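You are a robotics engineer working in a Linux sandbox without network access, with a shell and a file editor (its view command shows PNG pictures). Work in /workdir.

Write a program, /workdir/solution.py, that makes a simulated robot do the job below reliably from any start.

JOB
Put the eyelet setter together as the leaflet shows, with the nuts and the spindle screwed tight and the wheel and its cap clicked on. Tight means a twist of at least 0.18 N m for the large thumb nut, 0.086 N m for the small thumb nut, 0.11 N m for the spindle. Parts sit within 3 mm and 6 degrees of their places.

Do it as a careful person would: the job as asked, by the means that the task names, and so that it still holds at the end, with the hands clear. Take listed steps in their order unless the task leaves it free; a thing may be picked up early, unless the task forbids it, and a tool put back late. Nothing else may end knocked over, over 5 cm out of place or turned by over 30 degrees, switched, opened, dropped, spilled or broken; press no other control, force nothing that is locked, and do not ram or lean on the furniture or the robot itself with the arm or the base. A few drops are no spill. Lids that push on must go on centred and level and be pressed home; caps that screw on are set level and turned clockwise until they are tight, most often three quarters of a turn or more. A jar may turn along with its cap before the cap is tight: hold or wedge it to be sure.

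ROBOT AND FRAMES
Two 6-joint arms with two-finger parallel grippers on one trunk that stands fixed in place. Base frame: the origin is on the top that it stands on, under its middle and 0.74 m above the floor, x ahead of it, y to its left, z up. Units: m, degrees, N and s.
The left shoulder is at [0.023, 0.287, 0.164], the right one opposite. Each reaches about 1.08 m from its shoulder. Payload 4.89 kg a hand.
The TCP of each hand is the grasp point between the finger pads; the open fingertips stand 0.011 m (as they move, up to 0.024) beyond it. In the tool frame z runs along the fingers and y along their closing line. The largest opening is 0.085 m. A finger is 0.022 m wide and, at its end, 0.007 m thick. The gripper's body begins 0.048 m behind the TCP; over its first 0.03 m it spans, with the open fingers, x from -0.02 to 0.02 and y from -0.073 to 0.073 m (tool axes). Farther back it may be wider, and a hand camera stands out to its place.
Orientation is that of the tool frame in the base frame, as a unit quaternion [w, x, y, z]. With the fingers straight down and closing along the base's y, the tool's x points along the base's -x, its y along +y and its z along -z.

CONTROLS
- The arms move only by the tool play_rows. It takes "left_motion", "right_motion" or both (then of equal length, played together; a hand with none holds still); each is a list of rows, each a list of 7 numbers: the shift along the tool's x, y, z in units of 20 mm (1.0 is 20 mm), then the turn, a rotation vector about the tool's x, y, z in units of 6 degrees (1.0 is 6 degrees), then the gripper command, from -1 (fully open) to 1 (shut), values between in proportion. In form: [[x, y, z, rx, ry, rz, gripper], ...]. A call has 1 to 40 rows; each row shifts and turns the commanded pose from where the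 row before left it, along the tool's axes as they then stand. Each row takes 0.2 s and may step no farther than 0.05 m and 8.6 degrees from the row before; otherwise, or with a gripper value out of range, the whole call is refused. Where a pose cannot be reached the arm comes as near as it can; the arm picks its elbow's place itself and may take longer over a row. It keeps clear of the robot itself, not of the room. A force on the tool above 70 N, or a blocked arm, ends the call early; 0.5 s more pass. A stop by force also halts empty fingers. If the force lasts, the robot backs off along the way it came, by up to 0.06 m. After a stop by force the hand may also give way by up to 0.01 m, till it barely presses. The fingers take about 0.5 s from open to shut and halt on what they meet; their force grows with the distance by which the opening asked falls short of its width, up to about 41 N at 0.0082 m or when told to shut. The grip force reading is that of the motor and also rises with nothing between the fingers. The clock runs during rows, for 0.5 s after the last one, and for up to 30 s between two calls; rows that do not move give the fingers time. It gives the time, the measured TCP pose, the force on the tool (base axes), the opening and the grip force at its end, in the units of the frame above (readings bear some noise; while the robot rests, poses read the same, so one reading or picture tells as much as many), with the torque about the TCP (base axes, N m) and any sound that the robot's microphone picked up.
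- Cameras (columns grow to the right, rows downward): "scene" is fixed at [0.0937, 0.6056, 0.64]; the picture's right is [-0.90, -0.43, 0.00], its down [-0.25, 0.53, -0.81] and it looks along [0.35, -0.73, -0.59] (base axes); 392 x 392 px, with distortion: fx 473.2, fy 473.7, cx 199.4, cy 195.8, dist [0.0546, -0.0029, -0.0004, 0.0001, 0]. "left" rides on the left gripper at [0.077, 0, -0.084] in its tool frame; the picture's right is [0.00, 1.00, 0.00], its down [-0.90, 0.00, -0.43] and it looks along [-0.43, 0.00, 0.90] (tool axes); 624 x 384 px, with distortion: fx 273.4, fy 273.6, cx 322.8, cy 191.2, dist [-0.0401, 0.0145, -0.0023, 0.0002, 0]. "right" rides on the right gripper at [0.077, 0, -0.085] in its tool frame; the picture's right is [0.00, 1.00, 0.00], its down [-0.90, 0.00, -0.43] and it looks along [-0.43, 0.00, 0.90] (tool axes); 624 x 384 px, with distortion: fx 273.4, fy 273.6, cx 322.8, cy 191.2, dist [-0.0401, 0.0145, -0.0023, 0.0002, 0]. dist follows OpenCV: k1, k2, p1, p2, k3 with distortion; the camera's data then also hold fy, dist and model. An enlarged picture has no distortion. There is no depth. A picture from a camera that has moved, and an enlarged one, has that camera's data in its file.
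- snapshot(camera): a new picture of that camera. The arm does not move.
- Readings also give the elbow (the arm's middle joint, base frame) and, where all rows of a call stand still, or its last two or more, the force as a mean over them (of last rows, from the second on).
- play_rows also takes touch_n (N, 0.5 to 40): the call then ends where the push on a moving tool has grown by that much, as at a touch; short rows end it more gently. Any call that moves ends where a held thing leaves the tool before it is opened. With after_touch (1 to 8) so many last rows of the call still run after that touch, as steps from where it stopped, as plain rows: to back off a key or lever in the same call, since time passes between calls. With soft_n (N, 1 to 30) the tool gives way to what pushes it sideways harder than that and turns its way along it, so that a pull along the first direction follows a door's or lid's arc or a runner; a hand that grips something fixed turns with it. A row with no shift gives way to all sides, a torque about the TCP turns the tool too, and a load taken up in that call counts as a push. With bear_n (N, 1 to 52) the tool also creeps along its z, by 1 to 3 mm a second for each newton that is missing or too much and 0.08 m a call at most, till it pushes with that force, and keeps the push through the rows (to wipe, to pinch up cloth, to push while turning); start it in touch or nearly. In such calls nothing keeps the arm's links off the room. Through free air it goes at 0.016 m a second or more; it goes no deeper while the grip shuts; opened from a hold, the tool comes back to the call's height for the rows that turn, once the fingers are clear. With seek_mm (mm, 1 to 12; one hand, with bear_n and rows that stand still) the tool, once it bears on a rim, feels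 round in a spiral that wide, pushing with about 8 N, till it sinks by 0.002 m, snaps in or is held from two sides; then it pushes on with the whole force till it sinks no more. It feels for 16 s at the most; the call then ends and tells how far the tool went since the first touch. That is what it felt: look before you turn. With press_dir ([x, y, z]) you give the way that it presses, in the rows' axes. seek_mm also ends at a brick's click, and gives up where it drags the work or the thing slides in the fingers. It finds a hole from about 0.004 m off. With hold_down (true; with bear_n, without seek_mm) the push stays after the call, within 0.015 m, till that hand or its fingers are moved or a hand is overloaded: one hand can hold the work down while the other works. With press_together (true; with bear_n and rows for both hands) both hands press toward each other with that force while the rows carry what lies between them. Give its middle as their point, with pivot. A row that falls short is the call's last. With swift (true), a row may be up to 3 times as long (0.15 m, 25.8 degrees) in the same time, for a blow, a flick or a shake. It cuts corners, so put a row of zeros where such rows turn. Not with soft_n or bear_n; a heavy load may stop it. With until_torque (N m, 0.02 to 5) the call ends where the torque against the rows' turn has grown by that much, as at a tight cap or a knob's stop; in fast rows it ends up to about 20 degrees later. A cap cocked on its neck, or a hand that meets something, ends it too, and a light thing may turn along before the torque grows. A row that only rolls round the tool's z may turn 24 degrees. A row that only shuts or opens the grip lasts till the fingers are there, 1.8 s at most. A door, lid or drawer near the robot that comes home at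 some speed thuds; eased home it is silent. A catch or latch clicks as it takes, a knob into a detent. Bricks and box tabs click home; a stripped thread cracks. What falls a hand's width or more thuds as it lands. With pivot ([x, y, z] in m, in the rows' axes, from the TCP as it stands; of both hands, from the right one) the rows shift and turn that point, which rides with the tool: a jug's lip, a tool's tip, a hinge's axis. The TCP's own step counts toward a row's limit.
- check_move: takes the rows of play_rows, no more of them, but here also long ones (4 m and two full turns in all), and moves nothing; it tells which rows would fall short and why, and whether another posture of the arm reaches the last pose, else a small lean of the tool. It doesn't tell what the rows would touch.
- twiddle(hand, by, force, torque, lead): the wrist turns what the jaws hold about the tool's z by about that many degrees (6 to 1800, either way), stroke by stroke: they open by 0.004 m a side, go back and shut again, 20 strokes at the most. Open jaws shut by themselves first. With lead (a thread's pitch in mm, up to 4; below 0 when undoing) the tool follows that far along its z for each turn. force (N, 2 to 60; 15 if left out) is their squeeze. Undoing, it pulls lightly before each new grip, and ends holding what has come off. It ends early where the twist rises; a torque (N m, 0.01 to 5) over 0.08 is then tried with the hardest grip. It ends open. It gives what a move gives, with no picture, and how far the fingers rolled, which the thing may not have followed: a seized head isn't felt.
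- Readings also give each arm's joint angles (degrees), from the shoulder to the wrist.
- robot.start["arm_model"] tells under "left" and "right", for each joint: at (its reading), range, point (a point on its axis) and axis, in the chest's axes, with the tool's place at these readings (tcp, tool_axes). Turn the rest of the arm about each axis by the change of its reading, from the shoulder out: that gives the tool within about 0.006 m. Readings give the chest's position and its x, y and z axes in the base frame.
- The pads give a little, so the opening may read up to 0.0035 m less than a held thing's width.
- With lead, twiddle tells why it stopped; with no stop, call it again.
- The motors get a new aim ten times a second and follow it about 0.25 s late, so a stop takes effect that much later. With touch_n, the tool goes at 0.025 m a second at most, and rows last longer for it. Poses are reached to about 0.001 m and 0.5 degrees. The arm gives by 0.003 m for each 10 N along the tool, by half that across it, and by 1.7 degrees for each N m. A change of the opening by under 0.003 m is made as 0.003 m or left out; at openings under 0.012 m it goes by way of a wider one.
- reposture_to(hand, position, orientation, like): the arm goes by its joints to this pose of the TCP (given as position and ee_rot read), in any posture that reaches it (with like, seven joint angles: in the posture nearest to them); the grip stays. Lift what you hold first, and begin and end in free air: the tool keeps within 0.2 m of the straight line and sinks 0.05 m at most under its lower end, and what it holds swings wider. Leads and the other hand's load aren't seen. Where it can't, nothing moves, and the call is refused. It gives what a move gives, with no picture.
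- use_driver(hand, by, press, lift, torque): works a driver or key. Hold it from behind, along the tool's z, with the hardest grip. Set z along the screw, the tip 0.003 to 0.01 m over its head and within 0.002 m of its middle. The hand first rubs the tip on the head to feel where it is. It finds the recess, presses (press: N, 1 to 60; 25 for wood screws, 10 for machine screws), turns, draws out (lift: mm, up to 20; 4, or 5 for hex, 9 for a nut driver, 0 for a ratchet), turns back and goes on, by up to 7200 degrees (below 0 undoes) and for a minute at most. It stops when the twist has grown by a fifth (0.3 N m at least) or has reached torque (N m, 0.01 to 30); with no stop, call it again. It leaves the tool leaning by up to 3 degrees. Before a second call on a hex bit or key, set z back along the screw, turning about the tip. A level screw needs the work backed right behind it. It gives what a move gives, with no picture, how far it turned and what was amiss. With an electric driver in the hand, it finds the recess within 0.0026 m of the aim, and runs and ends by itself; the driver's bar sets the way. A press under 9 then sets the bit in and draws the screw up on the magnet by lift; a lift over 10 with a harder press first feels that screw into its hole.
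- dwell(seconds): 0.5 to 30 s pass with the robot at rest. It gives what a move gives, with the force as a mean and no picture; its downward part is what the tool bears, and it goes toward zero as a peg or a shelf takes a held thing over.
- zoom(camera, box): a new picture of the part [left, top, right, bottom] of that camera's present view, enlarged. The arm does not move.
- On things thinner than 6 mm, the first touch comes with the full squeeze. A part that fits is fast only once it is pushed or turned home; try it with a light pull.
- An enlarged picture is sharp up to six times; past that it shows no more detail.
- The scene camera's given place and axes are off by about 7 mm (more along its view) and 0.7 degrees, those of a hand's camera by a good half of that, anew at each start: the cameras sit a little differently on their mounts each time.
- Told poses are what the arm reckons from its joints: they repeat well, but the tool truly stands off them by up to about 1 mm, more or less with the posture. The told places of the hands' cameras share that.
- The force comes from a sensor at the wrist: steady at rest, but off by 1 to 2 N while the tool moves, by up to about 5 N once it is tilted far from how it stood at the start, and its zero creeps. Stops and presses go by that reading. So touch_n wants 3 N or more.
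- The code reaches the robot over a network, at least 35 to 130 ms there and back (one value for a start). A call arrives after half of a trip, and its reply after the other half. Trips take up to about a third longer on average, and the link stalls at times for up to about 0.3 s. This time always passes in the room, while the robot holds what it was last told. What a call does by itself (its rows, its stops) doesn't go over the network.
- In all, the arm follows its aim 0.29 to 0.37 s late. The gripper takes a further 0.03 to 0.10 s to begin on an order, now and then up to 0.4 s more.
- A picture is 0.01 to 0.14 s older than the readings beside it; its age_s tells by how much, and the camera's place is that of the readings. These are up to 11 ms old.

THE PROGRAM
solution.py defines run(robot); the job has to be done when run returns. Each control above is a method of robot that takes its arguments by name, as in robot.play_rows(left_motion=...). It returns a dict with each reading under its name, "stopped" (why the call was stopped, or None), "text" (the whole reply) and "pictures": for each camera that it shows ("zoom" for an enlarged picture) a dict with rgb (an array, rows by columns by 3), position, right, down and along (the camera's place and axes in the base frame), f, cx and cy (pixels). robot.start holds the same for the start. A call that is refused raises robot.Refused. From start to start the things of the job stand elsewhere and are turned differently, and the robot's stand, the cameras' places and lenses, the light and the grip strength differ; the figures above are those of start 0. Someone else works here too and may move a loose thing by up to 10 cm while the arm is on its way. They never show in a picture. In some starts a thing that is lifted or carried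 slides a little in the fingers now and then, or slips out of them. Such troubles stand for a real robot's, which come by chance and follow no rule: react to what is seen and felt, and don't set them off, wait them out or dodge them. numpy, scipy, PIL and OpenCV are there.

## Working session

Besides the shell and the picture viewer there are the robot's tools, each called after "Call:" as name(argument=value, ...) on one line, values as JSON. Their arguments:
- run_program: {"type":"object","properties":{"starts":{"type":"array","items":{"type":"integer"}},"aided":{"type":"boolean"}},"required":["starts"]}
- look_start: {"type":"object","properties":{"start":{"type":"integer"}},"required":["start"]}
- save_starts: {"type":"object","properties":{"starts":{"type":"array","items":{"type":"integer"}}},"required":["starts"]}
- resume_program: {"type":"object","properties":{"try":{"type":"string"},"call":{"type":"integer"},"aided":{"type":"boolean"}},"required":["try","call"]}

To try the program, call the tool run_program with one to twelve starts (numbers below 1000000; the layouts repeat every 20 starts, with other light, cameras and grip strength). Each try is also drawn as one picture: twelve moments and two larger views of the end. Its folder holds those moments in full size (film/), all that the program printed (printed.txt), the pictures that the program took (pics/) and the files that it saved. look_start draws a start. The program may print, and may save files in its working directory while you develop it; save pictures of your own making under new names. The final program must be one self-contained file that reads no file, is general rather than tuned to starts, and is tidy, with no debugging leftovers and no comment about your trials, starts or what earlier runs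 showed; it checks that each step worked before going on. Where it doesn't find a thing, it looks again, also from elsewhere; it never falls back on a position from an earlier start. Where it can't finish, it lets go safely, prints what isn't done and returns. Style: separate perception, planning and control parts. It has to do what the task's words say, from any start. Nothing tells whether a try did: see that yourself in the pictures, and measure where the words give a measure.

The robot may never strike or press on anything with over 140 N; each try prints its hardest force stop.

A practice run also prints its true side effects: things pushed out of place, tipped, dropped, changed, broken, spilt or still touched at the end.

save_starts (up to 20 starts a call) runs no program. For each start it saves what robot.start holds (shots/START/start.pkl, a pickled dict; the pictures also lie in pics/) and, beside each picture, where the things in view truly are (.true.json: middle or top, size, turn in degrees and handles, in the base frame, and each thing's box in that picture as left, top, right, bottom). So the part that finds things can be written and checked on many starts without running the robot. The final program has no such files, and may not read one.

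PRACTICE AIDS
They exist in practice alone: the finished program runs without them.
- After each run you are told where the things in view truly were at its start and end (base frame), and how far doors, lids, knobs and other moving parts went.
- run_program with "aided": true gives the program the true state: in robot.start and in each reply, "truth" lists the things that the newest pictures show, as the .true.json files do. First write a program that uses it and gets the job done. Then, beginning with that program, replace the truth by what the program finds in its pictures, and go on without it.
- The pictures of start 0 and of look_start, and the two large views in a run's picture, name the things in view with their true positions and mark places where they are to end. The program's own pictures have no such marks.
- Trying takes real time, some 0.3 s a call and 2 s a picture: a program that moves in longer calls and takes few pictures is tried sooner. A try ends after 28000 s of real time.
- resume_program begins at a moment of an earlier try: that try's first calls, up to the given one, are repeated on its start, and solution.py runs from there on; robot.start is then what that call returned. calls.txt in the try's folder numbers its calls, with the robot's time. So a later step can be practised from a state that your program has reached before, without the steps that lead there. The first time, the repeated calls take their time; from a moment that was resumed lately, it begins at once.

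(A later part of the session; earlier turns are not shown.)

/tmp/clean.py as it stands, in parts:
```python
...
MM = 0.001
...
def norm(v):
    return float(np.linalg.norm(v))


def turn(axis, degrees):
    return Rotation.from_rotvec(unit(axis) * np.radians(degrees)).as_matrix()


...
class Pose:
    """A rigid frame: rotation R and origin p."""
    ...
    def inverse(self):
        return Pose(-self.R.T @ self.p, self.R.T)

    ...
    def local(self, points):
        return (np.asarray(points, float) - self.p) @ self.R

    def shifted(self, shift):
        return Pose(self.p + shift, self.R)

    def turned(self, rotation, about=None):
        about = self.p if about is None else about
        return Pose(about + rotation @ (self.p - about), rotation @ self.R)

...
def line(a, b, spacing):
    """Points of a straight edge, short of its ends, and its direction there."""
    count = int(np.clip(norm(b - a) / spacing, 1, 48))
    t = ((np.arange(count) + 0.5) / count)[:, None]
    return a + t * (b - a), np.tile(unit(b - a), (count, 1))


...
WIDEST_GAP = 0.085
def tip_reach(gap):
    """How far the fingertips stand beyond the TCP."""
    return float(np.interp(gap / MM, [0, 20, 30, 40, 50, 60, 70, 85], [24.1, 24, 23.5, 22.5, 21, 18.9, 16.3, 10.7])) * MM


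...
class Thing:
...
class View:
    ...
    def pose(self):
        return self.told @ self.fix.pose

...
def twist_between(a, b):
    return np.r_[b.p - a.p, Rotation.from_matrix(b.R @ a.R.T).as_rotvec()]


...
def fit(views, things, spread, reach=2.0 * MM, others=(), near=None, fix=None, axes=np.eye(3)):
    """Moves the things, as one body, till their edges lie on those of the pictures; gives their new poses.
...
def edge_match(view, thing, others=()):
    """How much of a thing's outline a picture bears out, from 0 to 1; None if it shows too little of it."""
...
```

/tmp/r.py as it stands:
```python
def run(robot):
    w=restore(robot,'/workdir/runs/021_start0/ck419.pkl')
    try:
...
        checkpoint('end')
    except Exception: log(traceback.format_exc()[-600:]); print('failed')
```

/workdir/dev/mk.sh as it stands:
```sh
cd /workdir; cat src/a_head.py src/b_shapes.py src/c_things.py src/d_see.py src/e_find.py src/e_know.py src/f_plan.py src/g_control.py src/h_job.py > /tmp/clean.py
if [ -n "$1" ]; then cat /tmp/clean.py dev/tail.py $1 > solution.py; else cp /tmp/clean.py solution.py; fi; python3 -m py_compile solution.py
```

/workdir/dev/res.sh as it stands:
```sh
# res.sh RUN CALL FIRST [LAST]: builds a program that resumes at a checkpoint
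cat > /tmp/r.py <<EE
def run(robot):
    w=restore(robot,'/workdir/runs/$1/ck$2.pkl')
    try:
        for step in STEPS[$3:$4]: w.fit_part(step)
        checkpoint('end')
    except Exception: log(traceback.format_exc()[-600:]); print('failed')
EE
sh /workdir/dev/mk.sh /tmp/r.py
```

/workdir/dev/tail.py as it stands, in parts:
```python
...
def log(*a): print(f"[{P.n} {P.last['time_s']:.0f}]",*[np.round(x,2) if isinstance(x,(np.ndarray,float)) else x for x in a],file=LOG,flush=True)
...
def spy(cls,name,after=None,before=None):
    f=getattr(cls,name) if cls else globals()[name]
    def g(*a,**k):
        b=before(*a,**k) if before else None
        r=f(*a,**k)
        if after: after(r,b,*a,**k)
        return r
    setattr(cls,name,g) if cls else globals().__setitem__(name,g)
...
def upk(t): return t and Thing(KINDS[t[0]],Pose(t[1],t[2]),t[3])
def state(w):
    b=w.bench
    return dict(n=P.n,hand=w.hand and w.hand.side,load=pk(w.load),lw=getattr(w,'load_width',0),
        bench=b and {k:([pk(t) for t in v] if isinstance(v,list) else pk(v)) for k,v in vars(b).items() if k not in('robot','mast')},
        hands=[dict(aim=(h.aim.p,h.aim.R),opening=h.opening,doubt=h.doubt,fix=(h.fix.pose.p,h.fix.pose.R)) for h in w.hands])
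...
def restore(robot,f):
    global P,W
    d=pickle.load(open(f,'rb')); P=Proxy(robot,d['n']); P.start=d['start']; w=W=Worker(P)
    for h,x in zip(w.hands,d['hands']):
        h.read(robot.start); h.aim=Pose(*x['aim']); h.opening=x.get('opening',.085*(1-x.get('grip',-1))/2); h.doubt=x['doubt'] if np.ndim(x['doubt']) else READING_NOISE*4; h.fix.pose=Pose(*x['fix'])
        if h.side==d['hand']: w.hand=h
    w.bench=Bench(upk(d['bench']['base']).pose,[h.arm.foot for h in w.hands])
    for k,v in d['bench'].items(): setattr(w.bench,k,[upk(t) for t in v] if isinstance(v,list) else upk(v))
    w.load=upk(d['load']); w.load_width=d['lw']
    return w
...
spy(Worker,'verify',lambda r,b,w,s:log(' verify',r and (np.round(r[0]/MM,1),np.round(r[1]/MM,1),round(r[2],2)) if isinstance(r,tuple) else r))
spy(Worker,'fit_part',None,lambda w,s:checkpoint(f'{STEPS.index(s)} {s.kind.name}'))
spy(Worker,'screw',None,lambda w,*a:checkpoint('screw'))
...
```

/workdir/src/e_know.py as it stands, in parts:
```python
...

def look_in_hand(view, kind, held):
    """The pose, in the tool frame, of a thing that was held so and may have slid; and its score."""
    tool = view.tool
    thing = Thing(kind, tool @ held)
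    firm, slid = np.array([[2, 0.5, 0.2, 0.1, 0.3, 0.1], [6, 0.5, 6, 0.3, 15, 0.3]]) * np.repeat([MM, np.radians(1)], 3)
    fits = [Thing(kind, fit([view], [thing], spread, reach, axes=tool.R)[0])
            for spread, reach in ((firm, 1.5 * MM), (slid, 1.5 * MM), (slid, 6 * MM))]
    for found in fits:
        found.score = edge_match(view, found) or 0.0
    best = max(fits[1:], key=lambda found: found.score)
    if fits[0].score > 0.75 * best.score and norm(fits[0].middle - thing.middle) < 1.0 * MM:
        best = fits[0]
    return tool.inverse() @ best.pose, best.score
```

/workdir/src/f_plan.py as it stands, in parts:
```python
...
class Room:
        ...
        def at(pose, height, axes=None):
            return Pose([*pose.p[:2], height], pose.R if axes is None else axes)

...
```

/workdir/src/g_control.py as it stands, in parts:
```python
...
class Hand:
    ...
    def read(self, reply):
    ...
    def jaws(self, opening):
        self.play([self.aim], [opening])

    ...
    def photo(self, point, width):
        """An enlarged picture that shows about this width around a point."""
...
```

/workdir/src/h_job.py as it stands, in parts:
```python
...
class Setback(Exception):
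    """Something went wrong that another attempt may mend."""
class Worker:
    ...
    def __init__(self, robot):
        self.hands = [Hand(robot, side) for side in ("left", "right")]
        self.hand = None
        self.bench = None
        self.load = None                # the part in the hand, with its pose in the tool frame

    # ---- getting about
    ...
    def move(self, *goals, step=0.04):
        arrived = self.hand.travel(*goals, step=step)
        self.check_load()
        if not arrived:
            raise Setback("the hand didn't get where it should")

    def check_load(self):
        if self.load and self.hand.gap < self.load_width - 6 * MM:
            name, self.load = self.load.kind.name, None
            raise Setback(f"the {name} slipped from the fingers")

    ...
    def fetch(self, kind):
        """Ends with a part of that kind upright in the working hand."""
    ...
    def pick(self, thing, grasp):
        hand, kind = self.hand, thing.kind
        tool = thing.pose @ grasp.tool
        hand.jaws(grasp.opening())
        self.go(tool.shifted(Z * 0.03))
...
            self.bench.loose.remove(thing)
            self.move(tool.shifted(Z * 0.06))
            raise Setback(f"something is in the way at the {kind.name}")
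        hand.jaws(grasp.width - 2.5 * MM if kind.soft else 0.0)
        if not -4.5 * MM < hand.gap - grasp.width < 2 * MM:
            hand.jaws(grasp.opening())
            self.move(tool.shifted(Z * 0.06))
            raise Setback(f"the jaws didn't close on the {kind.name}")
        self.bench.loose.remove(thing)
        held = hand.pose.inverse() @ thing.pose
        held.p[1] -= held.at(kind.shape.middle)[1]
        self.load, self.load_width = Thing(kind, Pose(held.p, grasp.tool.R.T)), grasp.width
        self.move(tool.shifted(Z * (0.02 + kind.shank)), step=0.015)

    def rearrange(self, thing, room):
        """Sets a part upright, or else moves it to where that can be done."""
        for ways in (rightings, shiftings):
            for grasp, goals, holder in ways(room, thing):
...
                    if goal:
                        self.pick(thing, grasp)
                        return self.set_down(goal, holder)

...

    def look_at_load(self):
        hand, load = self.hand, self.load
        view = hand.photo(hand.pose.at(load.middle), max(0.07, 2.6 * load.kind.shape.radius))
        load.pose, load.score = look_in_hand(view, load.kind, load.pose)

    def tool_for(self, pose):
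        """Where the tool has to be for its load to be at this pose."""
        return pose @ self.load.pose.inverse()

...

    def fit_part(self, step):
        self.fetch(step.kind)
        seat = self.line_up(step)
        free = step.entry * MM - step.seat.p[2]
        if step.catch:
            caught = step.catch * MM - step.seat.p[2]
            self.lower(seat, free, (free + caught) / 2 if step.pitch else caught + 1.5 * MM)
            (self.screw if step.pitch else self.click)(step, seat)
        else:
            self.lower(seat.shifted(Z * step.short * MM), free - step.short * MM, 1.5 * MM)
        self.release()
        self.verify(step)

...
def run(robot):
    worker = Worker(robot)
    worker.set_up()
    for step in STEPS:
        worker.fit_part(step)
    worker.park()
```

Call:
resume_program(try="021_start0", call=419)

```text
start 0: the program ran to its end; ended at 668 s after 10 calls; force stops 0; side effects: none; picture: runs/022_start0/film.png
truly, at the start (base frame, m): lower die middle [0.48, -0.005, 0.037], turned -90.0 degrees; cloth fence middle [0.27, -0.14, 0.016], turned -87.0 degrees; return spring middle [0.414, 0.175, 0.029], turned -161.0 degrees; buffer middle [0.232, 0.113, 0.015], turned 59.0 degrees; return spring middle [0.427, -0.306, 0.029], turned -54.0 degrees; buffer middle [0.309, -0.247, 0.015], turned -107.0 degrees; ram plate middle [0.36, 0.162, 0.016], turned -87.0 degrees; top punch middle [0.499, -0.428, 0.028], turned -34.0 degrees; yoke middle [0.37, -0.43, 0.016], turned -18.0 degrees; large thumb nut middle [0.154, -0.114, 0.007], turned 50.0 degrees; large thumb nut middle [0.265, -0.275, 0.016], turned 90.0 degrees; small thumb nut middle [0.275, 0.141, 0.016], turned -168.0 degrees; spindle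 middle [0.491, -0.21, 0.022], turned -122.0 degrees; hand wheel middle [0.548, 0.169, 0.02], turned -26.0 degrees; hub cap middle [0.439, -0.254, 0.015], turned -122.0 degrees; leaflet middle [0.634, -0.14, 0.142], turned -90.0 degrees
truly, at the end (base frame, m): lower die middle [0.367, -0.14, 0.031], turned -74.0 degrees; cloth fence middle [0.415, -0.14, 0.038], turned -89.0 degrees; return spring middle [0.367, -0.188, 0.051], turned 171.0 degrees; buffer middle [0.368, -0.189, 0.091], turned 43.0 degrees; return spring middle [0.366, -0.093, 0.051], turned -22.0 degrees; buffer middle [0.367, -0.093, 0.091], turned -92.0 degrees; ram plate middle [0.367, -0.141, 0.078], turned -89.0 degrees; yoke middle [0.368, -0.141, 0.113], turned 91.0 degrees; large thumb nut middle [0.154, -0.114, 0.007], turned 50.0 degrees; large thumb nut middle [0.317, -0.278, 0.016], turned 87.0 degrees; small thumb nut middle [0.415, -0.16, 0.052], turned 110.0 degrees; spindle middle [0.482, -0.204, 0.022], turned 148.0 degrees; hand wheel middle [0.548, 0.169, 0.02], turned -26.0 degrees; hub cap middle [0.439, -0.254, 0.015], turned -121.0 degrees; setter base middle [0.379, -0.14, 0.071], turned -89.0 degrees; blue project board middle [0.47, -0.14, 0.019], turned -90.0 degrees
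failed
```

```bash
cd /workdir && cut -c1-190 runs/022_start0/log.txt | head -30
```

```text
[419 654] CHECKPOINT 10 large thumb nut
[422 658]  close large thumb nut 0.7 [ 264.3 -275.1    9. ] t0.1 y0 moved [-0.78 -0.61 -0.  ]
[426 664]   feel False r [-116.  -133.4   26.4] aim[-0.1  0.5  0.1] roll-3 F[-0.1 -0.2  0. ] T[ 0.02 -0.01  0.  ] gap38.8/0.2
[429 668] SETBACK the jaws didn't close on the large thumb nut
[429 668] , line 1797, in run
    for step in STEPS[10:13]: w.fit_part(step)
                              ~~~~~~~~~~^^^^^^
  File "solution.py", line 1745, in g
    r=f(*a,**k)
  File "solution.py", line 1614, in fit_part
    self.fetch(step.kind)
    ~~~~~~~~~~^^^^^^^^^^^
  File "solution.py", line 1495, in fetch
    return self.pick(thing, grasp)
           ~~~~~~~~~^^^^^^^^^^^^^^
  File "solution.py", line 1745, in g
    r=f(*a,**k)
  File "solution.py", line 1529, in pick
    raise Setback(f"the jaws didn't close on the {kind.name}")
<run_path>.Setback: the jaws didn't close on the large thumb nut
```

```bash
cd /workdir && python3 - <<'E'
s=open('src/e_know.py').read()
a=s.index('def look_in_hand(')
s=s[:a]+'''def look_in_jaws(view, kind, held, slide=0.0, reach=2 * MM):
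    """A thing that the jaws hold about so, with its pose in the tool frame.

    It may be off across the jaws, and with slide also along the tool and turned about the closing line.
    """
    spread = np.r_[6 * MM, 0.5 * MM, (0.05 + 6 * slide) * MM, np.radians([0.1, 0.1 + 15 * slide, 0.1])]
    thing = Thing(kind, fit([view], [Thing(kind, view.tool @ held)], spread, reach, axes=view.tool.R)[0])
    return Thing(kind, view.tool.inverse() @ thing.pose, edge_match(view, thing) or 0.0)


@dataclass(eq=False)
class Load(Thing):
    """A part in the hand, with its pose in the tool frame."""
    width: float = 0.0
    view: View = None               # taken when the pose was known
    seen: Thing = None              # as it looked then

    def follow(self, view):
        """Brings the pose up to date with a new picture, from how the looks have changed."""
        now = look_in_jaws(view, self.kind, self.seen.pose)
        if norm(now.middle - self.seen.middle) > 0.45 * MM or now.score < 0.75 * self.seen.score:
            before = look_in_jaws(self.view, self.kind, self.seen.pose, 1)
            starts = [before.pose.turned(turn(Y, angle), Z * tip_reach(self.width) * 0.8) for angle in (0, -12, 12)]
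            now = max((look_in_jaws(view, self.kind, start, 1, reach * MM) for start in starts for reach in (2, 7)),
                      key=lambda thing: thing.score)
            self.pose = now.pose @ before.pose.inverse() @ self.pose
            self.view, self.seen = view, now
        self.score = now.score
'''
open('src/e_know.py','w').write(s)

s=open('src/h_job.py').read()
s=s.replace("self.load_width","self.load.width")
s=s.replace('''        self.load = None                # the part in the hand, with its pose in the tool frame
''','''        self.load = None
''')
a=s.index("        if not -4.5 * MM < hand.gap"); b=s.index("    def rearrange(")
s=s[:a]+'''        held = Pose(hand.pose.local(thing.pose.p), grasp.tool.R.T)
        held.p[1] -= held.at(kind.shape.middle)[1]
        load = Load(kind, held, width=grasp.width)
        if -4.5 * MM < hand.gap - grasp.width < 2 * MM:
            load.view = self.photo_of(load)
            load.seen = look_in_jaws(load.view, kind, held)
        if not load.seen or load.seen.score < 0.3 or norm(load.seen.middle - load.middle) > 2 * MM:
            raise Setback(f"the {kind.name} wasn't where the jaws closed")
        self.bench.loose.remove(thing)
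        self.load = load
        self.move(tool.shifted(Z * (0.02 + kind.shank)), step=0.015)

    def photo_of(self, load):
        return self.hand.photo(self.hand.pose.at(load.middle), max(0.07, 2.6 * load.kind.shape.radius))

'''+s[b:]
s=s.replace('''            self.bench.loose.remove(thing)
            self.move(tool.shifted(Z * 0.06))
            raise Setback(f"something''','''            raise Setback(f"something''')
a=s.index("    def look_at_load("); b=s.index("    def tool_for(")
s=s[:a]+'''    def look_at_load(self):
        self.load.follow(self.photo_of(self.load))

'''+s[b:]
s=s.replace('''    def fit_part(self, step):
''','''    def do(self, step):
        for attempts_left in reversed(range(6)):
            try:
                return self.fit_part(step)
            except Setback:
                self.recover()
                if not attempts_left:
                    raise

    def recover(self):
        """Frees the hand after a setback."""
        hand = self.hand
        if not self.load:
            hand.jaws(min(max(hand.gap + 0.008, hand.opening, 0.035), WIDEST_GAP))
        self.move(hand.aim.shifted(Z * 0.05), step=0.015)

    def fit_part(self, step):
''').replace('''        self.fetch(step.kind)
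        seat = self.line_up''','''        if not self.load:
            self.fetch(step.kind)
        seat = self.line_up''').replace("        worker.fit_part(step)\n","        worker.do(step)\n")
open('src/h_job.py','w').write(s)
s=open('dev/tail.py').read()
import re
s=re.sub(r"spy\(None,'look_in_hand'.*\n","spy(Load,'follow',lambda r,b,l,v:log(' inhand',l.score,'was',b[1],'prior off',b[2]/MM,*(['SLID',(l.middle-b[0].at(l.kind.shape.middle))/MM,np.degrees(twist_between(b[0],l.pose)[4])] if l.pose is not b[0] else [])),lambda l,v:(l.pose,l.seen.score,l.seen.middle-l.middle))\n",s)
s=s.replace("lw=getattr(w,'load_width',0)","lw=w.load and w.load.width").replace("w.load=upk(d['load']); w.load_width=d['lw']","t=upk(d['load']); w.load=t and Load(t.kind,t.pose,width=d['lw'])")
s=s.replace("spy(Worker,'fit_part',None","spy(Worker,'do',None")
open('dev/tail.py','w').write(s)
E
sed -i 's/w.fit_part(step)/w.do(step)/' dev/res.sh; sh dev/res.sh 021_start0 419 10 13
```

```text
(no output)
```

Call:
resume_program(try="021_start0", call=419)

```text
start 0: the program ran to its end; ended at 838 s after 167 calls; force stops 0; side effects: none; picture: runs/023_start0/film.png
truly, at the start (base frame, m): lower die middle [0.48, -0.005, 0.037], turned -90.0 degrees; cloth fence middle [0.27, -0.14, 0.016], turned -87.0 degrees; return spring middle [0.414, 0.175, 0.029], turned -161.0 degrees; buffer middle [0.232, 0.113, 0.015], turned 59.0 degrees; return spring middle [0.427, -0.306, 0.029], turned -54.0 degrees; buffer middle [0.309, -0.247, 0.015], turned -107.0 degrees; ram plate middle [0.36, 0.162, 0.016], turned -87.0 degrees; top punch middle [0.499, -0.428, 0.028], turned -34.0 degrees; yoke middle [0.37, -0.43, 0.016], turned -18.0 degrees; large thumb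 nut middle [0.154, -0.114, 0.007], turned 50.0 degrees; large thumb nut middle [0.265, -0.275, 0.016], turned 90.0 degrees; small thumb nut middle [0.275, 0.141, 0.016], turned -168.0 degrees; spindle middle [0.491, -0.21, 0.022], turned -122.0 degrees; hand wheel middle [0.548, 0.169, 0.02], turned -26.0 degrees; hub cap middle [0.439, -0.254, 0.015], turned -122.0 degrees; leaflet middle [0.634, -0.14, 0.142], turned -90.0 degrees
truly, at the end (base frame, m): lower die middle [0.368, -0.14, 0.031], turned -74.0 degrees; cloth fence middle [0.415, -0.14, 0.038], turned -89.0 degrees; return spring middle [0.367, -0.188, 0.051], turned 171.0 degrees; buffer middle [0.368, -0.189, 0.091], turned 43.0 degrees; return spring middle [0.366, -0.093, 0.051], turned -22.0 degrees; buffer middle [0.367, -0.093, 0.091], turned -92.0 degrees; ram plate middle [0.367, -0.141, 0.078], turned -89.0 degrees; top punch middle [0.367, -0.141, 0.078], turned 27.0 degrees; yoke middle [0.368, -0.141, 0.113], turned 91.0 degrees; large thumb nut middle [0.367, -0.092, 0.127], turned -174.0 degrees; large thumb nut middle [0.262, -0.328, 0.016], turned 91.0 degrees; small thumb nut middle [0.415, -0.16, 0.052], turned 110.0 degrees; spindle middle [0.482, -0.204, 0.022], turned 148.0 degrees; hand wheel middle [0.548, 0.169, 0.02], turned -26.0 degrees; hub cap middle [0.439, -0.254, 0.015], turned -121.0 degrees
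failed
```

```bash
cd /workdir; ls; wc -l src/*.py; cut -c1-220 runs/023_start0/log.txt | tail -60
```

```text
__pycache__
dev
pics
runs
shots
solution.py
src
start0
  102 src/a_head.py
  141 src/b_shapes.py
  160 src/c_things.py
  177 src/d_see.py
  185 src/e_find.py
  164 src/e_know.py
  260 src/f_plan.py
  152 src/g_control.py
  409 src/h_job.py
 1750 total
[534 811]    cannot reach
[535 811]    cannot reach
[536 811]    cannot reach
[536 811] SETBACK the large thumb nut lies out of reach
[540 817]    cannot reach
[541 817]    cannot reach
[542 817]    cannot reach
[543 817]    cannot reach
[544 817]    cannot reach
[545 817]    cannot reach
[547 819]    cannot reach
[548 819]    cannot reach
[549 819]    cannot reach
[550 819]    cannot reach
[551 819]    cannot reach
[552 819]    cannot reach
[552 819] SETBACK the large thumb nut lies out of reach
[556 824]    cannot reach
[557 824]    cannot reach
[558 824]    cannot reach
[559 824]    cannot reach
[560 824]    cannot reach
[561 824]    cannot reach
[563 827]    cannot reach
[564 827]    cannot reach
[565 827]    cannot reach
[566 827]    cannot reach
[567 827]    cannot reach
[568 827]    cannot reach
[568 827] SETBACK the large thumb nut lies out of reach
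[572 832]    cannot reach
[573 832]    cannot reach
[574 832]    cannot reach
[575 832]    cannot reach
[576 832]    cannot reach
[577 832]    cannot reach
[579 835]    cannot reach
[580 835]    cannot reach
[581 835]    cannot reach
[582 835]    cannot reach
[583 835]    cannot reach
[584 835]    cannot reach
[584 835] SETBACK the large thumb nut lies out of reach
[586 838] 830, in run
    for step in STEPS[10:13]: w.do(step)
                              ~~~~^^^^^^
  File "solution.py", line 1778, in g
    r=f(*a,**k)
  File "solution.py", line 1632, in do
    return self.fit_part(step)
           ~~~~~~~~~~~~~^^^^^^
  File "solution.py", line 1647, in fit_part
    self.fetch(step.kind)
    ~~~~~~~~~~^^^^^^^^^^^
  File "solution.py", line 1500, in fetch
    axes = self.choose_hand(thing, attempt)
  File "solution.py", line 1529, in choose_hand
    raise Setback(f"the {thing.kind.name} lies out of reach")
<run_path>.Setback: the large thumb nut lies out of reach
```

```bash
cd /workdir; cat src/h_job.py
```

```text
# ======================================================================================
# The job
# ======================================================================================

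class Setback(Exception):
    """Something went wrong that another attempt may mend."""


class Worker:
    """Works with one hand at a time while the other waits at the side."""

    def __init__(self, robot):
        self.hands = [Hand(robot, side) for side in ("left", "right")]
        self.hand = None
        self.bench = None
        self.load = None

    # ---- getting about

    def room(self, *but):
        return Room(self.bench, self.hand.arm, but)

    def go(self, goal, step=0.04):
        hand = self.hand
        way = self.room().route(hand.aim, goal, hand.gap, self.load) if self.bench else [goal]
        self.move(*way, step=step)

    def move(self, *goals, step=0.04):
        arrived = self.hand.travel(*goals, step=step)
        self.check_load()
        if not arrived:
            raise Setback("the hand didn't get where it should")

    def check_load(self):
        if self.load and self.hand.gap < self.load.width - 6 * MM:
            name, self.load = self.load.kind.name, None
            raise Setback(f"the {name} slipped from the fingers")

    def use(self, hand):
        """Makes this the working hand, and takes the other out of its way."""
        if hand is not self.hand:
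            self.hand = next(other for other in self.hands if other is not hand)
            self.park()
            self.hand = hand

    def park(self):
        self.go(Pose([0.45, 0.5 * self.hand.arm.outward, 0.34], DOWN))

    # ---- looking

    def set_up(self):
        """Finds the base, learns on it how the cameras sit, and looks for the parts."""
        self.use(self.hands[0])
        self.bench = Bench(self.find_base(), [hand.arm.foot for hand in self.hands])
        views = []
        for hand in self.hands:
            self.use(hand)
            self.calibrate()
            views += self.survey()
        self.bench.fit_furniture(views)
        self.bench.search(views)

    def find_base(self):
        hand = self.hand
        for y in (0.0, 0.2, -0.2):
            self.go(eye_pose(hand.told_mount, [0.28, y, 0.46], [0.36, y, 0]))
            for place in find_base(hand.photo(hand.camera.at(Z * 0.4), 2.0))[:3]:
                view = hand.photo(place.p, 0.35)
                fits = [Thing(BASE, place.turned(turn(Z, yaw))) for yaw in (0, 180)]
                for found in fits:
                    found.pose = fit([view], [found], leeway(30, 8, 0.3, 10), 12 * MM)[0]
                    found.score = match(view, found) or 0.0
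                best = max(fits, key=lambda found: found.score)
                if best.score > 0.3:
                    return Pose([*best.pose.p[:2], MAT_TOP], turn(Z, best.pose.yaw))
        raise Setback("the base isn't to be seen")

    def calibrate(self):
        hand, base = self.hand, self.bench.base
        facing = hand.arm.facing(Pose(base.pose.p + 0.2 * Z, DOWN))
        views = []
        for yaw, place in ((-120, (0, 0, 0.27)), (0, (0.03, 0.04, 0.18)), (120, (-0.02, 0, 0.19)), (0, (0.02, -0.06, 0.29))):
            self.go(Pose(base.pose.p + turn(Z, facing + yaw) @ place, pointing(facing + yaw)))
            views.append(hand.photo(base.pose.p + 0.04 * Z, 0.3))
        for reach in (12 * MM, 2 * MM):
            base.pose = fit(views, [base], leeway(50, 0.01, 0.01, 5), reach, fix=hand.fix)[0]
        base.score = np.mean([match(view, base) or 0.0 for view in views])

    def survey(self, sideways=0.15):
        """Pictures of the whole bench from the working hand's side."""
        hand, middle = self.hand, self.bench.mat.pose.at([-0.09, 0, MAT_TOP])
        views = []
        for x in (0.14, -0.04, -0.22):
            eyes = [[middle[0] - 0.09 + 0.4 * x + ahead, middle[1] + hand.arm.outward * sideways, 0.46] for ahead in (0, 0.06, 0.12)]
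            poses = [eye_pose(hand.told_mount, eye, middle + x * X) for eye in eyes]
            pose = next(filter(hand.can_reach, poses), None)
            if pose:
                self.go(pose)
                views += [hand.photo(middle + [x, y, 0], 0.42) for y in (0.19, -0.19)]
        return views

    def look_everywhere(self, sideways):
        views = []
        for hand in sorted(self.hands, key=lambda hand: hand is not self.hand):
            self.use(hand)
            views += self.survey(sideways)
        self.bench.loose = [thing for thing in self.bench.loose if any(thing.overlaps(holder) for holder in self.bench.holders)]
        self.bench.search(views)

    def locate(self, kind):
        """A loose part of that kind."""
        for sideways in (0.15, 0.05, 0.22, None):
            things = [thing for thing in self.bench.loose if thing.kind is kind]
            if things:
                return min(things, key=lambda thing: norm(thing.middle - self.hand.aim.p))
            if sideways:
                self.look_everywhere(sideways)
        raise Setback(f"no {kind.name} is to be seen")

    def inspect(self, thing, axes):
        """Looks at a loose part from close above; gives it as it really lies, or None if it isn't there."""
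        hand, bench = self.hand, self.bench
        self.go(Pose(thing.middle + Z * (0.085 + thing.kind.shape.middle[2]), axes))
        view = hand.photo(thing.middle, 0.2)
        bench.loose.remove(thing)
        found = look_closely(view, thing, bench.things)
        if found.score < 0.55 or 3 < min(found.pose.tilt, abs(found.pose.tilt - 90)):
            found = self.look_around(thing, view)
        else:
            bench.loose.append(found)
        return found

    def look_around(self, thing, view):
        """Searches the surroundings of a part's last place from two more sides."""
        hand, bench, room = self.hand, self.bench, self.room()
        views, before = [view], list(bench.loose)
        start = hand.aim
        for yaw, height in ((120, 0.03), (-120, 0.12)):
            poses = [start.turned(turn(Z, yaw * share)).shifted(Z * height) for share in (1, 0.75, 1.25, 0.5, 0)]
            pose = next((pose for pose in poses if room.clearance(pose, hand.gap) > 0.015 and hand.can_reach(pose)), None)
            if pose:
                self.go(pose)
                views.append(hand.photo(thing.middle, 0.2 + height))
        bench.search(views, sure=0.6)
        for found in bench.loose:
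            if found.kind is thing.kind and found not in before:
                found.pose = fit(views, [found], leeway(5, 3, 10, 10), 2 * MM, bench.things)[0]
                return found
        return None

    # ---- picking up

    def fetch(self, kind):
        """Ends with a part of that kind upright in the working hand."""
        for attempt in range(8):
            thing = right_way_up_in(self.bench, self.locate(kind))
            axes = self.choose_hand(thing, attempt)
            seen = self.inspect(thing, axes)
            if not seen or norm(seen.middle - thing.middle) > 0.012:
                continue
            thing = right_way_up_in(self.bench, seen)
            room = self.room(thing)
            if thing.pose.tilt < 12:
                grasps = sorted(straight_grasps(room, thing)[:6], key=lambda grasp: angle_between((thing.pose @ grasp.tool).R[:, 0], axes[:, 0]) > 10)
                grasp = next((grasp for grasp in grasps if self.reaches(thing.pose @ grasp.tool)), None)
                if grasp:
                    return self.pick(thing, grasp)
            self.rearrange(thing, room)
        raise Setback(f"the {kind.name} can't be taken")

    def reaches(self, tool):
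        return self.hand.can_reach(Pose([*tool.p[:2], 0.2], tool.R), tool)

    def choose_hand(self, thing, attempt):
        """Goes on with a hand that can get at the thing; gives the axes with which it should look at it."""
        hands = sorted(self.hands, key=lambda hand: -hand.arm.outward * thing.middle[1] - 0.04 * (hand is self.hand))
        for hand in hands[::-1] if attempt % 4 == 3 else hands:
            self.use(hand)
            room = self.room(thing)
            tools = [thing.pose @ grasp.tool for grasp in straight_grasps(room, thing)[:4]] if thing.pose.tilt < 12 else []
            above = [Pose(thing.middle + 0.03 * Z, pointing(yaw)) for yaw in range(0, 360, 45)]
            tools += room.ranked((tool, tool.shifted(0.06 * Z), hand.gap, 0) for tool in above)[:2]
            for tool in tools:
                if self.reaches(tool):
                    return tool.R
        raise Setback(f"the {thing.kind.name} lies out of reach")

    def pick(self, thing, grasp):
        hand, kind = self.hand, thing.kind
        tool = thing.pose @ grasp.tool
        hand.jaws(grasp.opening())
        self.go(tool.shifted(Z * 0.03))
        if hand.feel_down(tool, np.arange(27, -1, -3) * MM, 6.0) and hand.pose.p[2] > tool.p[2] + 2 * MM:
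            raise Setback(f"something is in the way at the {kind.name}")
        hand.jaws(grasp.width - 2.5 * MM if kind.soft else 0.0)
        held = Pose(hand.pose.local(thing.pose.p), grasp.tool.R.T)
        held.p[1] -= held.at(kind.shape.middle)[1]
        load = Load(kind, held, width=grasp.width)
        if -4.5 * MM < hand.gap - grasp.width < 2 * MM:
            load.view = self.photo_of(load)
            load.seen = look_in_jaws(load.view, kind, held)
        if not load.seen or load.seen.score < 0.3 or norm(load.seen.middle - load.middle) > 2 * MM:
            raise Setback(f"the {kind.name} wasn't where the jaws closed")
        self.bench.loose.remove(thing)
        self.load = load
        self.move(tool.shifted(Z * (0.02 + kind.shank)), step=0.015)

    def photo_of(self, load):
        return self.hand.photo(self.hand.pose.at(load.middle), max(0.07, 2.6 * load.kind.shape.radius))

    def rearrange(self, thing, room):
        """Sets a part upright, or else moves it to where that can be done."""
        for ways in (rightings, shiftings):
            for grasp, goals, holder in ways(room, thing):
                if goals and self.reaches(thing.pose @ grasp.tool):
                    goal = next((goal for goal in goals[:6] if self.reaches(goal @ grasp.tool)), None)
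                    if goal:
                        self.pick(thing, grasp)
                        return self.set_down(goal, holder)

    # ---- putting down

    def look_at_load(self):
        self.load.follow(self.photo_of(self.load))

    def tool_for(self, pose):
        """Where the tool has to be for its load to be at this pose."""
        return pose @ self.load.pose.inverse()

    def set_down(self, goal, holder):
        """Puts the load into a holder or on the mat."""
        hand, kind = self.hand, self.load.kind
        free = kind.shank if holder else 2 * MM
        self.go(self.tool_for(goal).shifted(Z * (free + 0.025)))
        self.look_at_load()
        if holder:
            view = hand.photo(holder.middle, 0.14)
            holder.pose = fit([view], [holder], leeway(5, 0.05, 0.05, 0.1), 4 * MM, [Thing(kind, view.tool @ self.load.pose)])[0]
            goal = Pose(self.bench.in_holder(kind, holder).p, goal.R)
        self.lower(goal, free, 0.5 * kind.shank or 4 * MM)
        self.release()
        self.bench.loose.append(Thing(kind, goal))

    def lower(self, seat, free, enough):
        """Lowers the load by feel toward a seat that it can first touch from free above; it has to get within enough."""
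        hand, tool = self.hand, self.tool_for(seat)
        self.move(tool.shifted(Z * (free + 3 * MM)), step=0.015)
        hand.rest()
        idle, offsets, newtons, goal = hand.force, iter(SEARCH_OFFSETS), 6.0, tool

        def height():
            self.check_load()
            return hand.pose.p[2] - tool.p[2]

        for _ in range(24):
            hand.feel_down(goal, descent(hand.aim.p[2] - tool.p[2], free, enough), newtons)
            blocked = height()
            if blocked < enough:
                return
            hand.nudge(-Z * newtons * 0.4 * MM)
            push = (hand.force - idle) * [1, 1, 0]
            if blocked - height() > 1.6 * MM or norm(push) > 1.5:
                goal = goal.shifted(push * SIDE_GIVE)
            elif blocked < free - 4 * MM:
                newtons += 4.0
            else:
                offset = next(offsets, None)
                if offset is None:
                    break
                self.move(goal.shifted(Z * (blocked + 2 * MM)))
                goal = tool.shifted(offset)
                blocked += 2 * MM
            if newtons > 18:
                break
            hand.nudge(goal.p + Z * min(blocked, height() + 2 * MM) - hand.aim.p)
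        raise Setback(f"the {self.load.kind.name} doesn't go into its place")

    def release(self, rise=0.04):
        hand, width = self.hand, self.load.width
        self.load = None
        hand.jaws(min(width + 0.008, WIDEST_GAP))
        self.move(hand.aim.shifted(Z * rise), step=0.015)

    # ---- fitting

    def do(self, step):
        for attempts_left in reversed(range(6)):
            try:
                return self.fit_part(step)
            except Setback:
                self.recover()
                if not attempts_left:
                    raise

    def recover(self):
        """Frees the hand after a setback."""
        hand = self.hand
        if not self.load:
            hand.jaws(min(max(hand.gap + 0.008, hand.opening, 0.035), WIDEST_GAP))
        self.move(hand.aim.shifted(Z * 0.05), step=0.015)

    def fit_part(self, step):
        if not self.load:
            self.fetch(step.kind)
        seat = self.line_up(step)
        free = step.entry * MM - step.seat.p[2]
        if step.catch:
            caught = step.catch * MM - step.seat.p[2]
            self.lower(seat, free, (free + caught) / 2 if step.pitch else caught + 1.5 * MM)
            (self.screw if step.pitch else self.click)(step, seat)
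        else:
            self.lower(seat.shifted(Z * step.short * MM), free - step.short * MM, 1.5 * MM)
        self.release()
        self.verify(step)

    def above_setter(self):
        return max(float(thing.skin[:, 2].max()) for thing in self.bench.setter) + 0.022

    def line_up(self, step):
        """Brings the load over its place and measures both; gives the pose that the load has to get to."""
        hand, bench, room = self.hand, self.bench, self.room()
        grasp = Grasp(self.load.pose.inverse(), self.load.width)
        seat = bench.seat(step)
        if step.pitch:
            start, _ = stroke_range(room, seat @ grasp.tool, grasp.opening(0.007))
            spin = start.yaw - (seat @ grasp.tool).yaw
        else:
            spins = range(0, 360, 15) if step.kind.round else (0,) if step.kind is FENCE else (0, 180)
            clear = room.ranked(((spin, seat.shifted(Z * (step.short + 2) * MM).turned(turn(Z, spin)) @ grasp.tool, grasp.opening(0.008), 0) for spin in spins), least=0.0)
            if not clear:
                raise Setback(f"the hand has no room to fit the {step.kind.name} as it holds it")
            spin = clear[0]
        hover = Z * (self.above_setter() - seat.p[2])
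        tool = self.tool_for(seat.turned(turn(Z, spin))).shifted(hover)
        self.go(tool.shifted(tool.R @ [-0.045, 0 if step.kind.shape.radius < 0.05 else 0.06, 0]))
        self.look_at_setter(seat.p + Z * (step.entry - step.place[2]) * MM)
        seat = bench.seat(step).turned(turn(Z, spin))
        self.move(self.tool_for(seat).shifted(hover))
        self.look_at_load()
        return seat

    def look_at_setter(self, point):
        hand, bench = self.hand, self.bench
        view = hand.photo((point + bench.base.middle) / 2, 0.26)
        held = [Thing(self.load.kind, view.tool @ self.load.pose)] if self.load else []
        if not bench.locate_setter(view, point, held):
            raise Setback("the setter isn't where it was")
        return view

    def screw(self, step, seat):
        """Runs the load down its thread, stroke by stroke, and tightens it."""
        hand, kind = self.hand, step.kind
        opening, firm = kind.width + 0.007, kind.width - 4 * MM
        seated = seat @ straight_grasp(kind).tool
        start, sweep = stroke_range(self.room(), seated, opening)
        height = hand.pose.p[2] - self.tool_for(seat).p[2]
        hand.jaws(firm)
        for _ in range(int(14 * 360 / sweep)):
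            if hand.twist(sweep, 0.1):
                break
            height = max(height - step.pitch * MM * sweep / 360, 0.0)
            hand.regrip(start.shifted(Z * height), opening, firm)
        hand.rest()

    def click(self, step, seat):
        self.hand.bear(45, 10)

    def verify(self, step):
        """Sees whether the part sits in its place, and takes it into the setter if so."""
        hand, bench = self.hand, self.bench
        seat = bench.seat(step)
        height = self.above_setter() + step.kind.shape.high[2] + 0.03
        self.go(Pose([*hand.aim.p[:2], height], hand.aim.R).shifted(-0.03 * hand.aim.R[:, 0]))
        thing = Thing(step.kind, seat)
        bench.fitted.append(thing)
        view = self.look_at_setter(thing.middle)
        seat = thing.pose
        raised = fit([view], [thing], leeway(0.4, 5, 2, 1), 3 * MM, bench.setter)[0]
        thing.pose = fit([view], [thing], leeway(1, 0.05, 0.05, 1), 1.5 * MM, bench.setter)[0]
        thing.score = match(view, thing, bench.setter) or 0.0
        return raised.p - seat.p, thing.pose.p - seat.p, thing.score


SIDE_GIVE = 0.15 * MM
SEARCH_OFFSETS = [turn(Z, yaw) @ X * radius * MM for radius, count in ((0.9, 4), (1.8, 8)) for yaw in np.arange(count) * 360 / count]


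def descent(height, free, enough):
    """The heights of the rows of a descent from this one: close together where a touch is to be expected."""
    heights = []
    while height > -1.5 * MM or not heights:
        height -= MM if height > free - 4 * MM or height < enough + 4 * MM else 3 * MM
        heights.append(height)
    return heights


def right_way_up_in(bench, thing):
    thing.pose = right_way_up(thing).pose
    return thing


def run(robot):
    worker = Worker(robot)
    worker.set_up()
    for step in STEPS:
        worker.do(step)
    worker.park()
```

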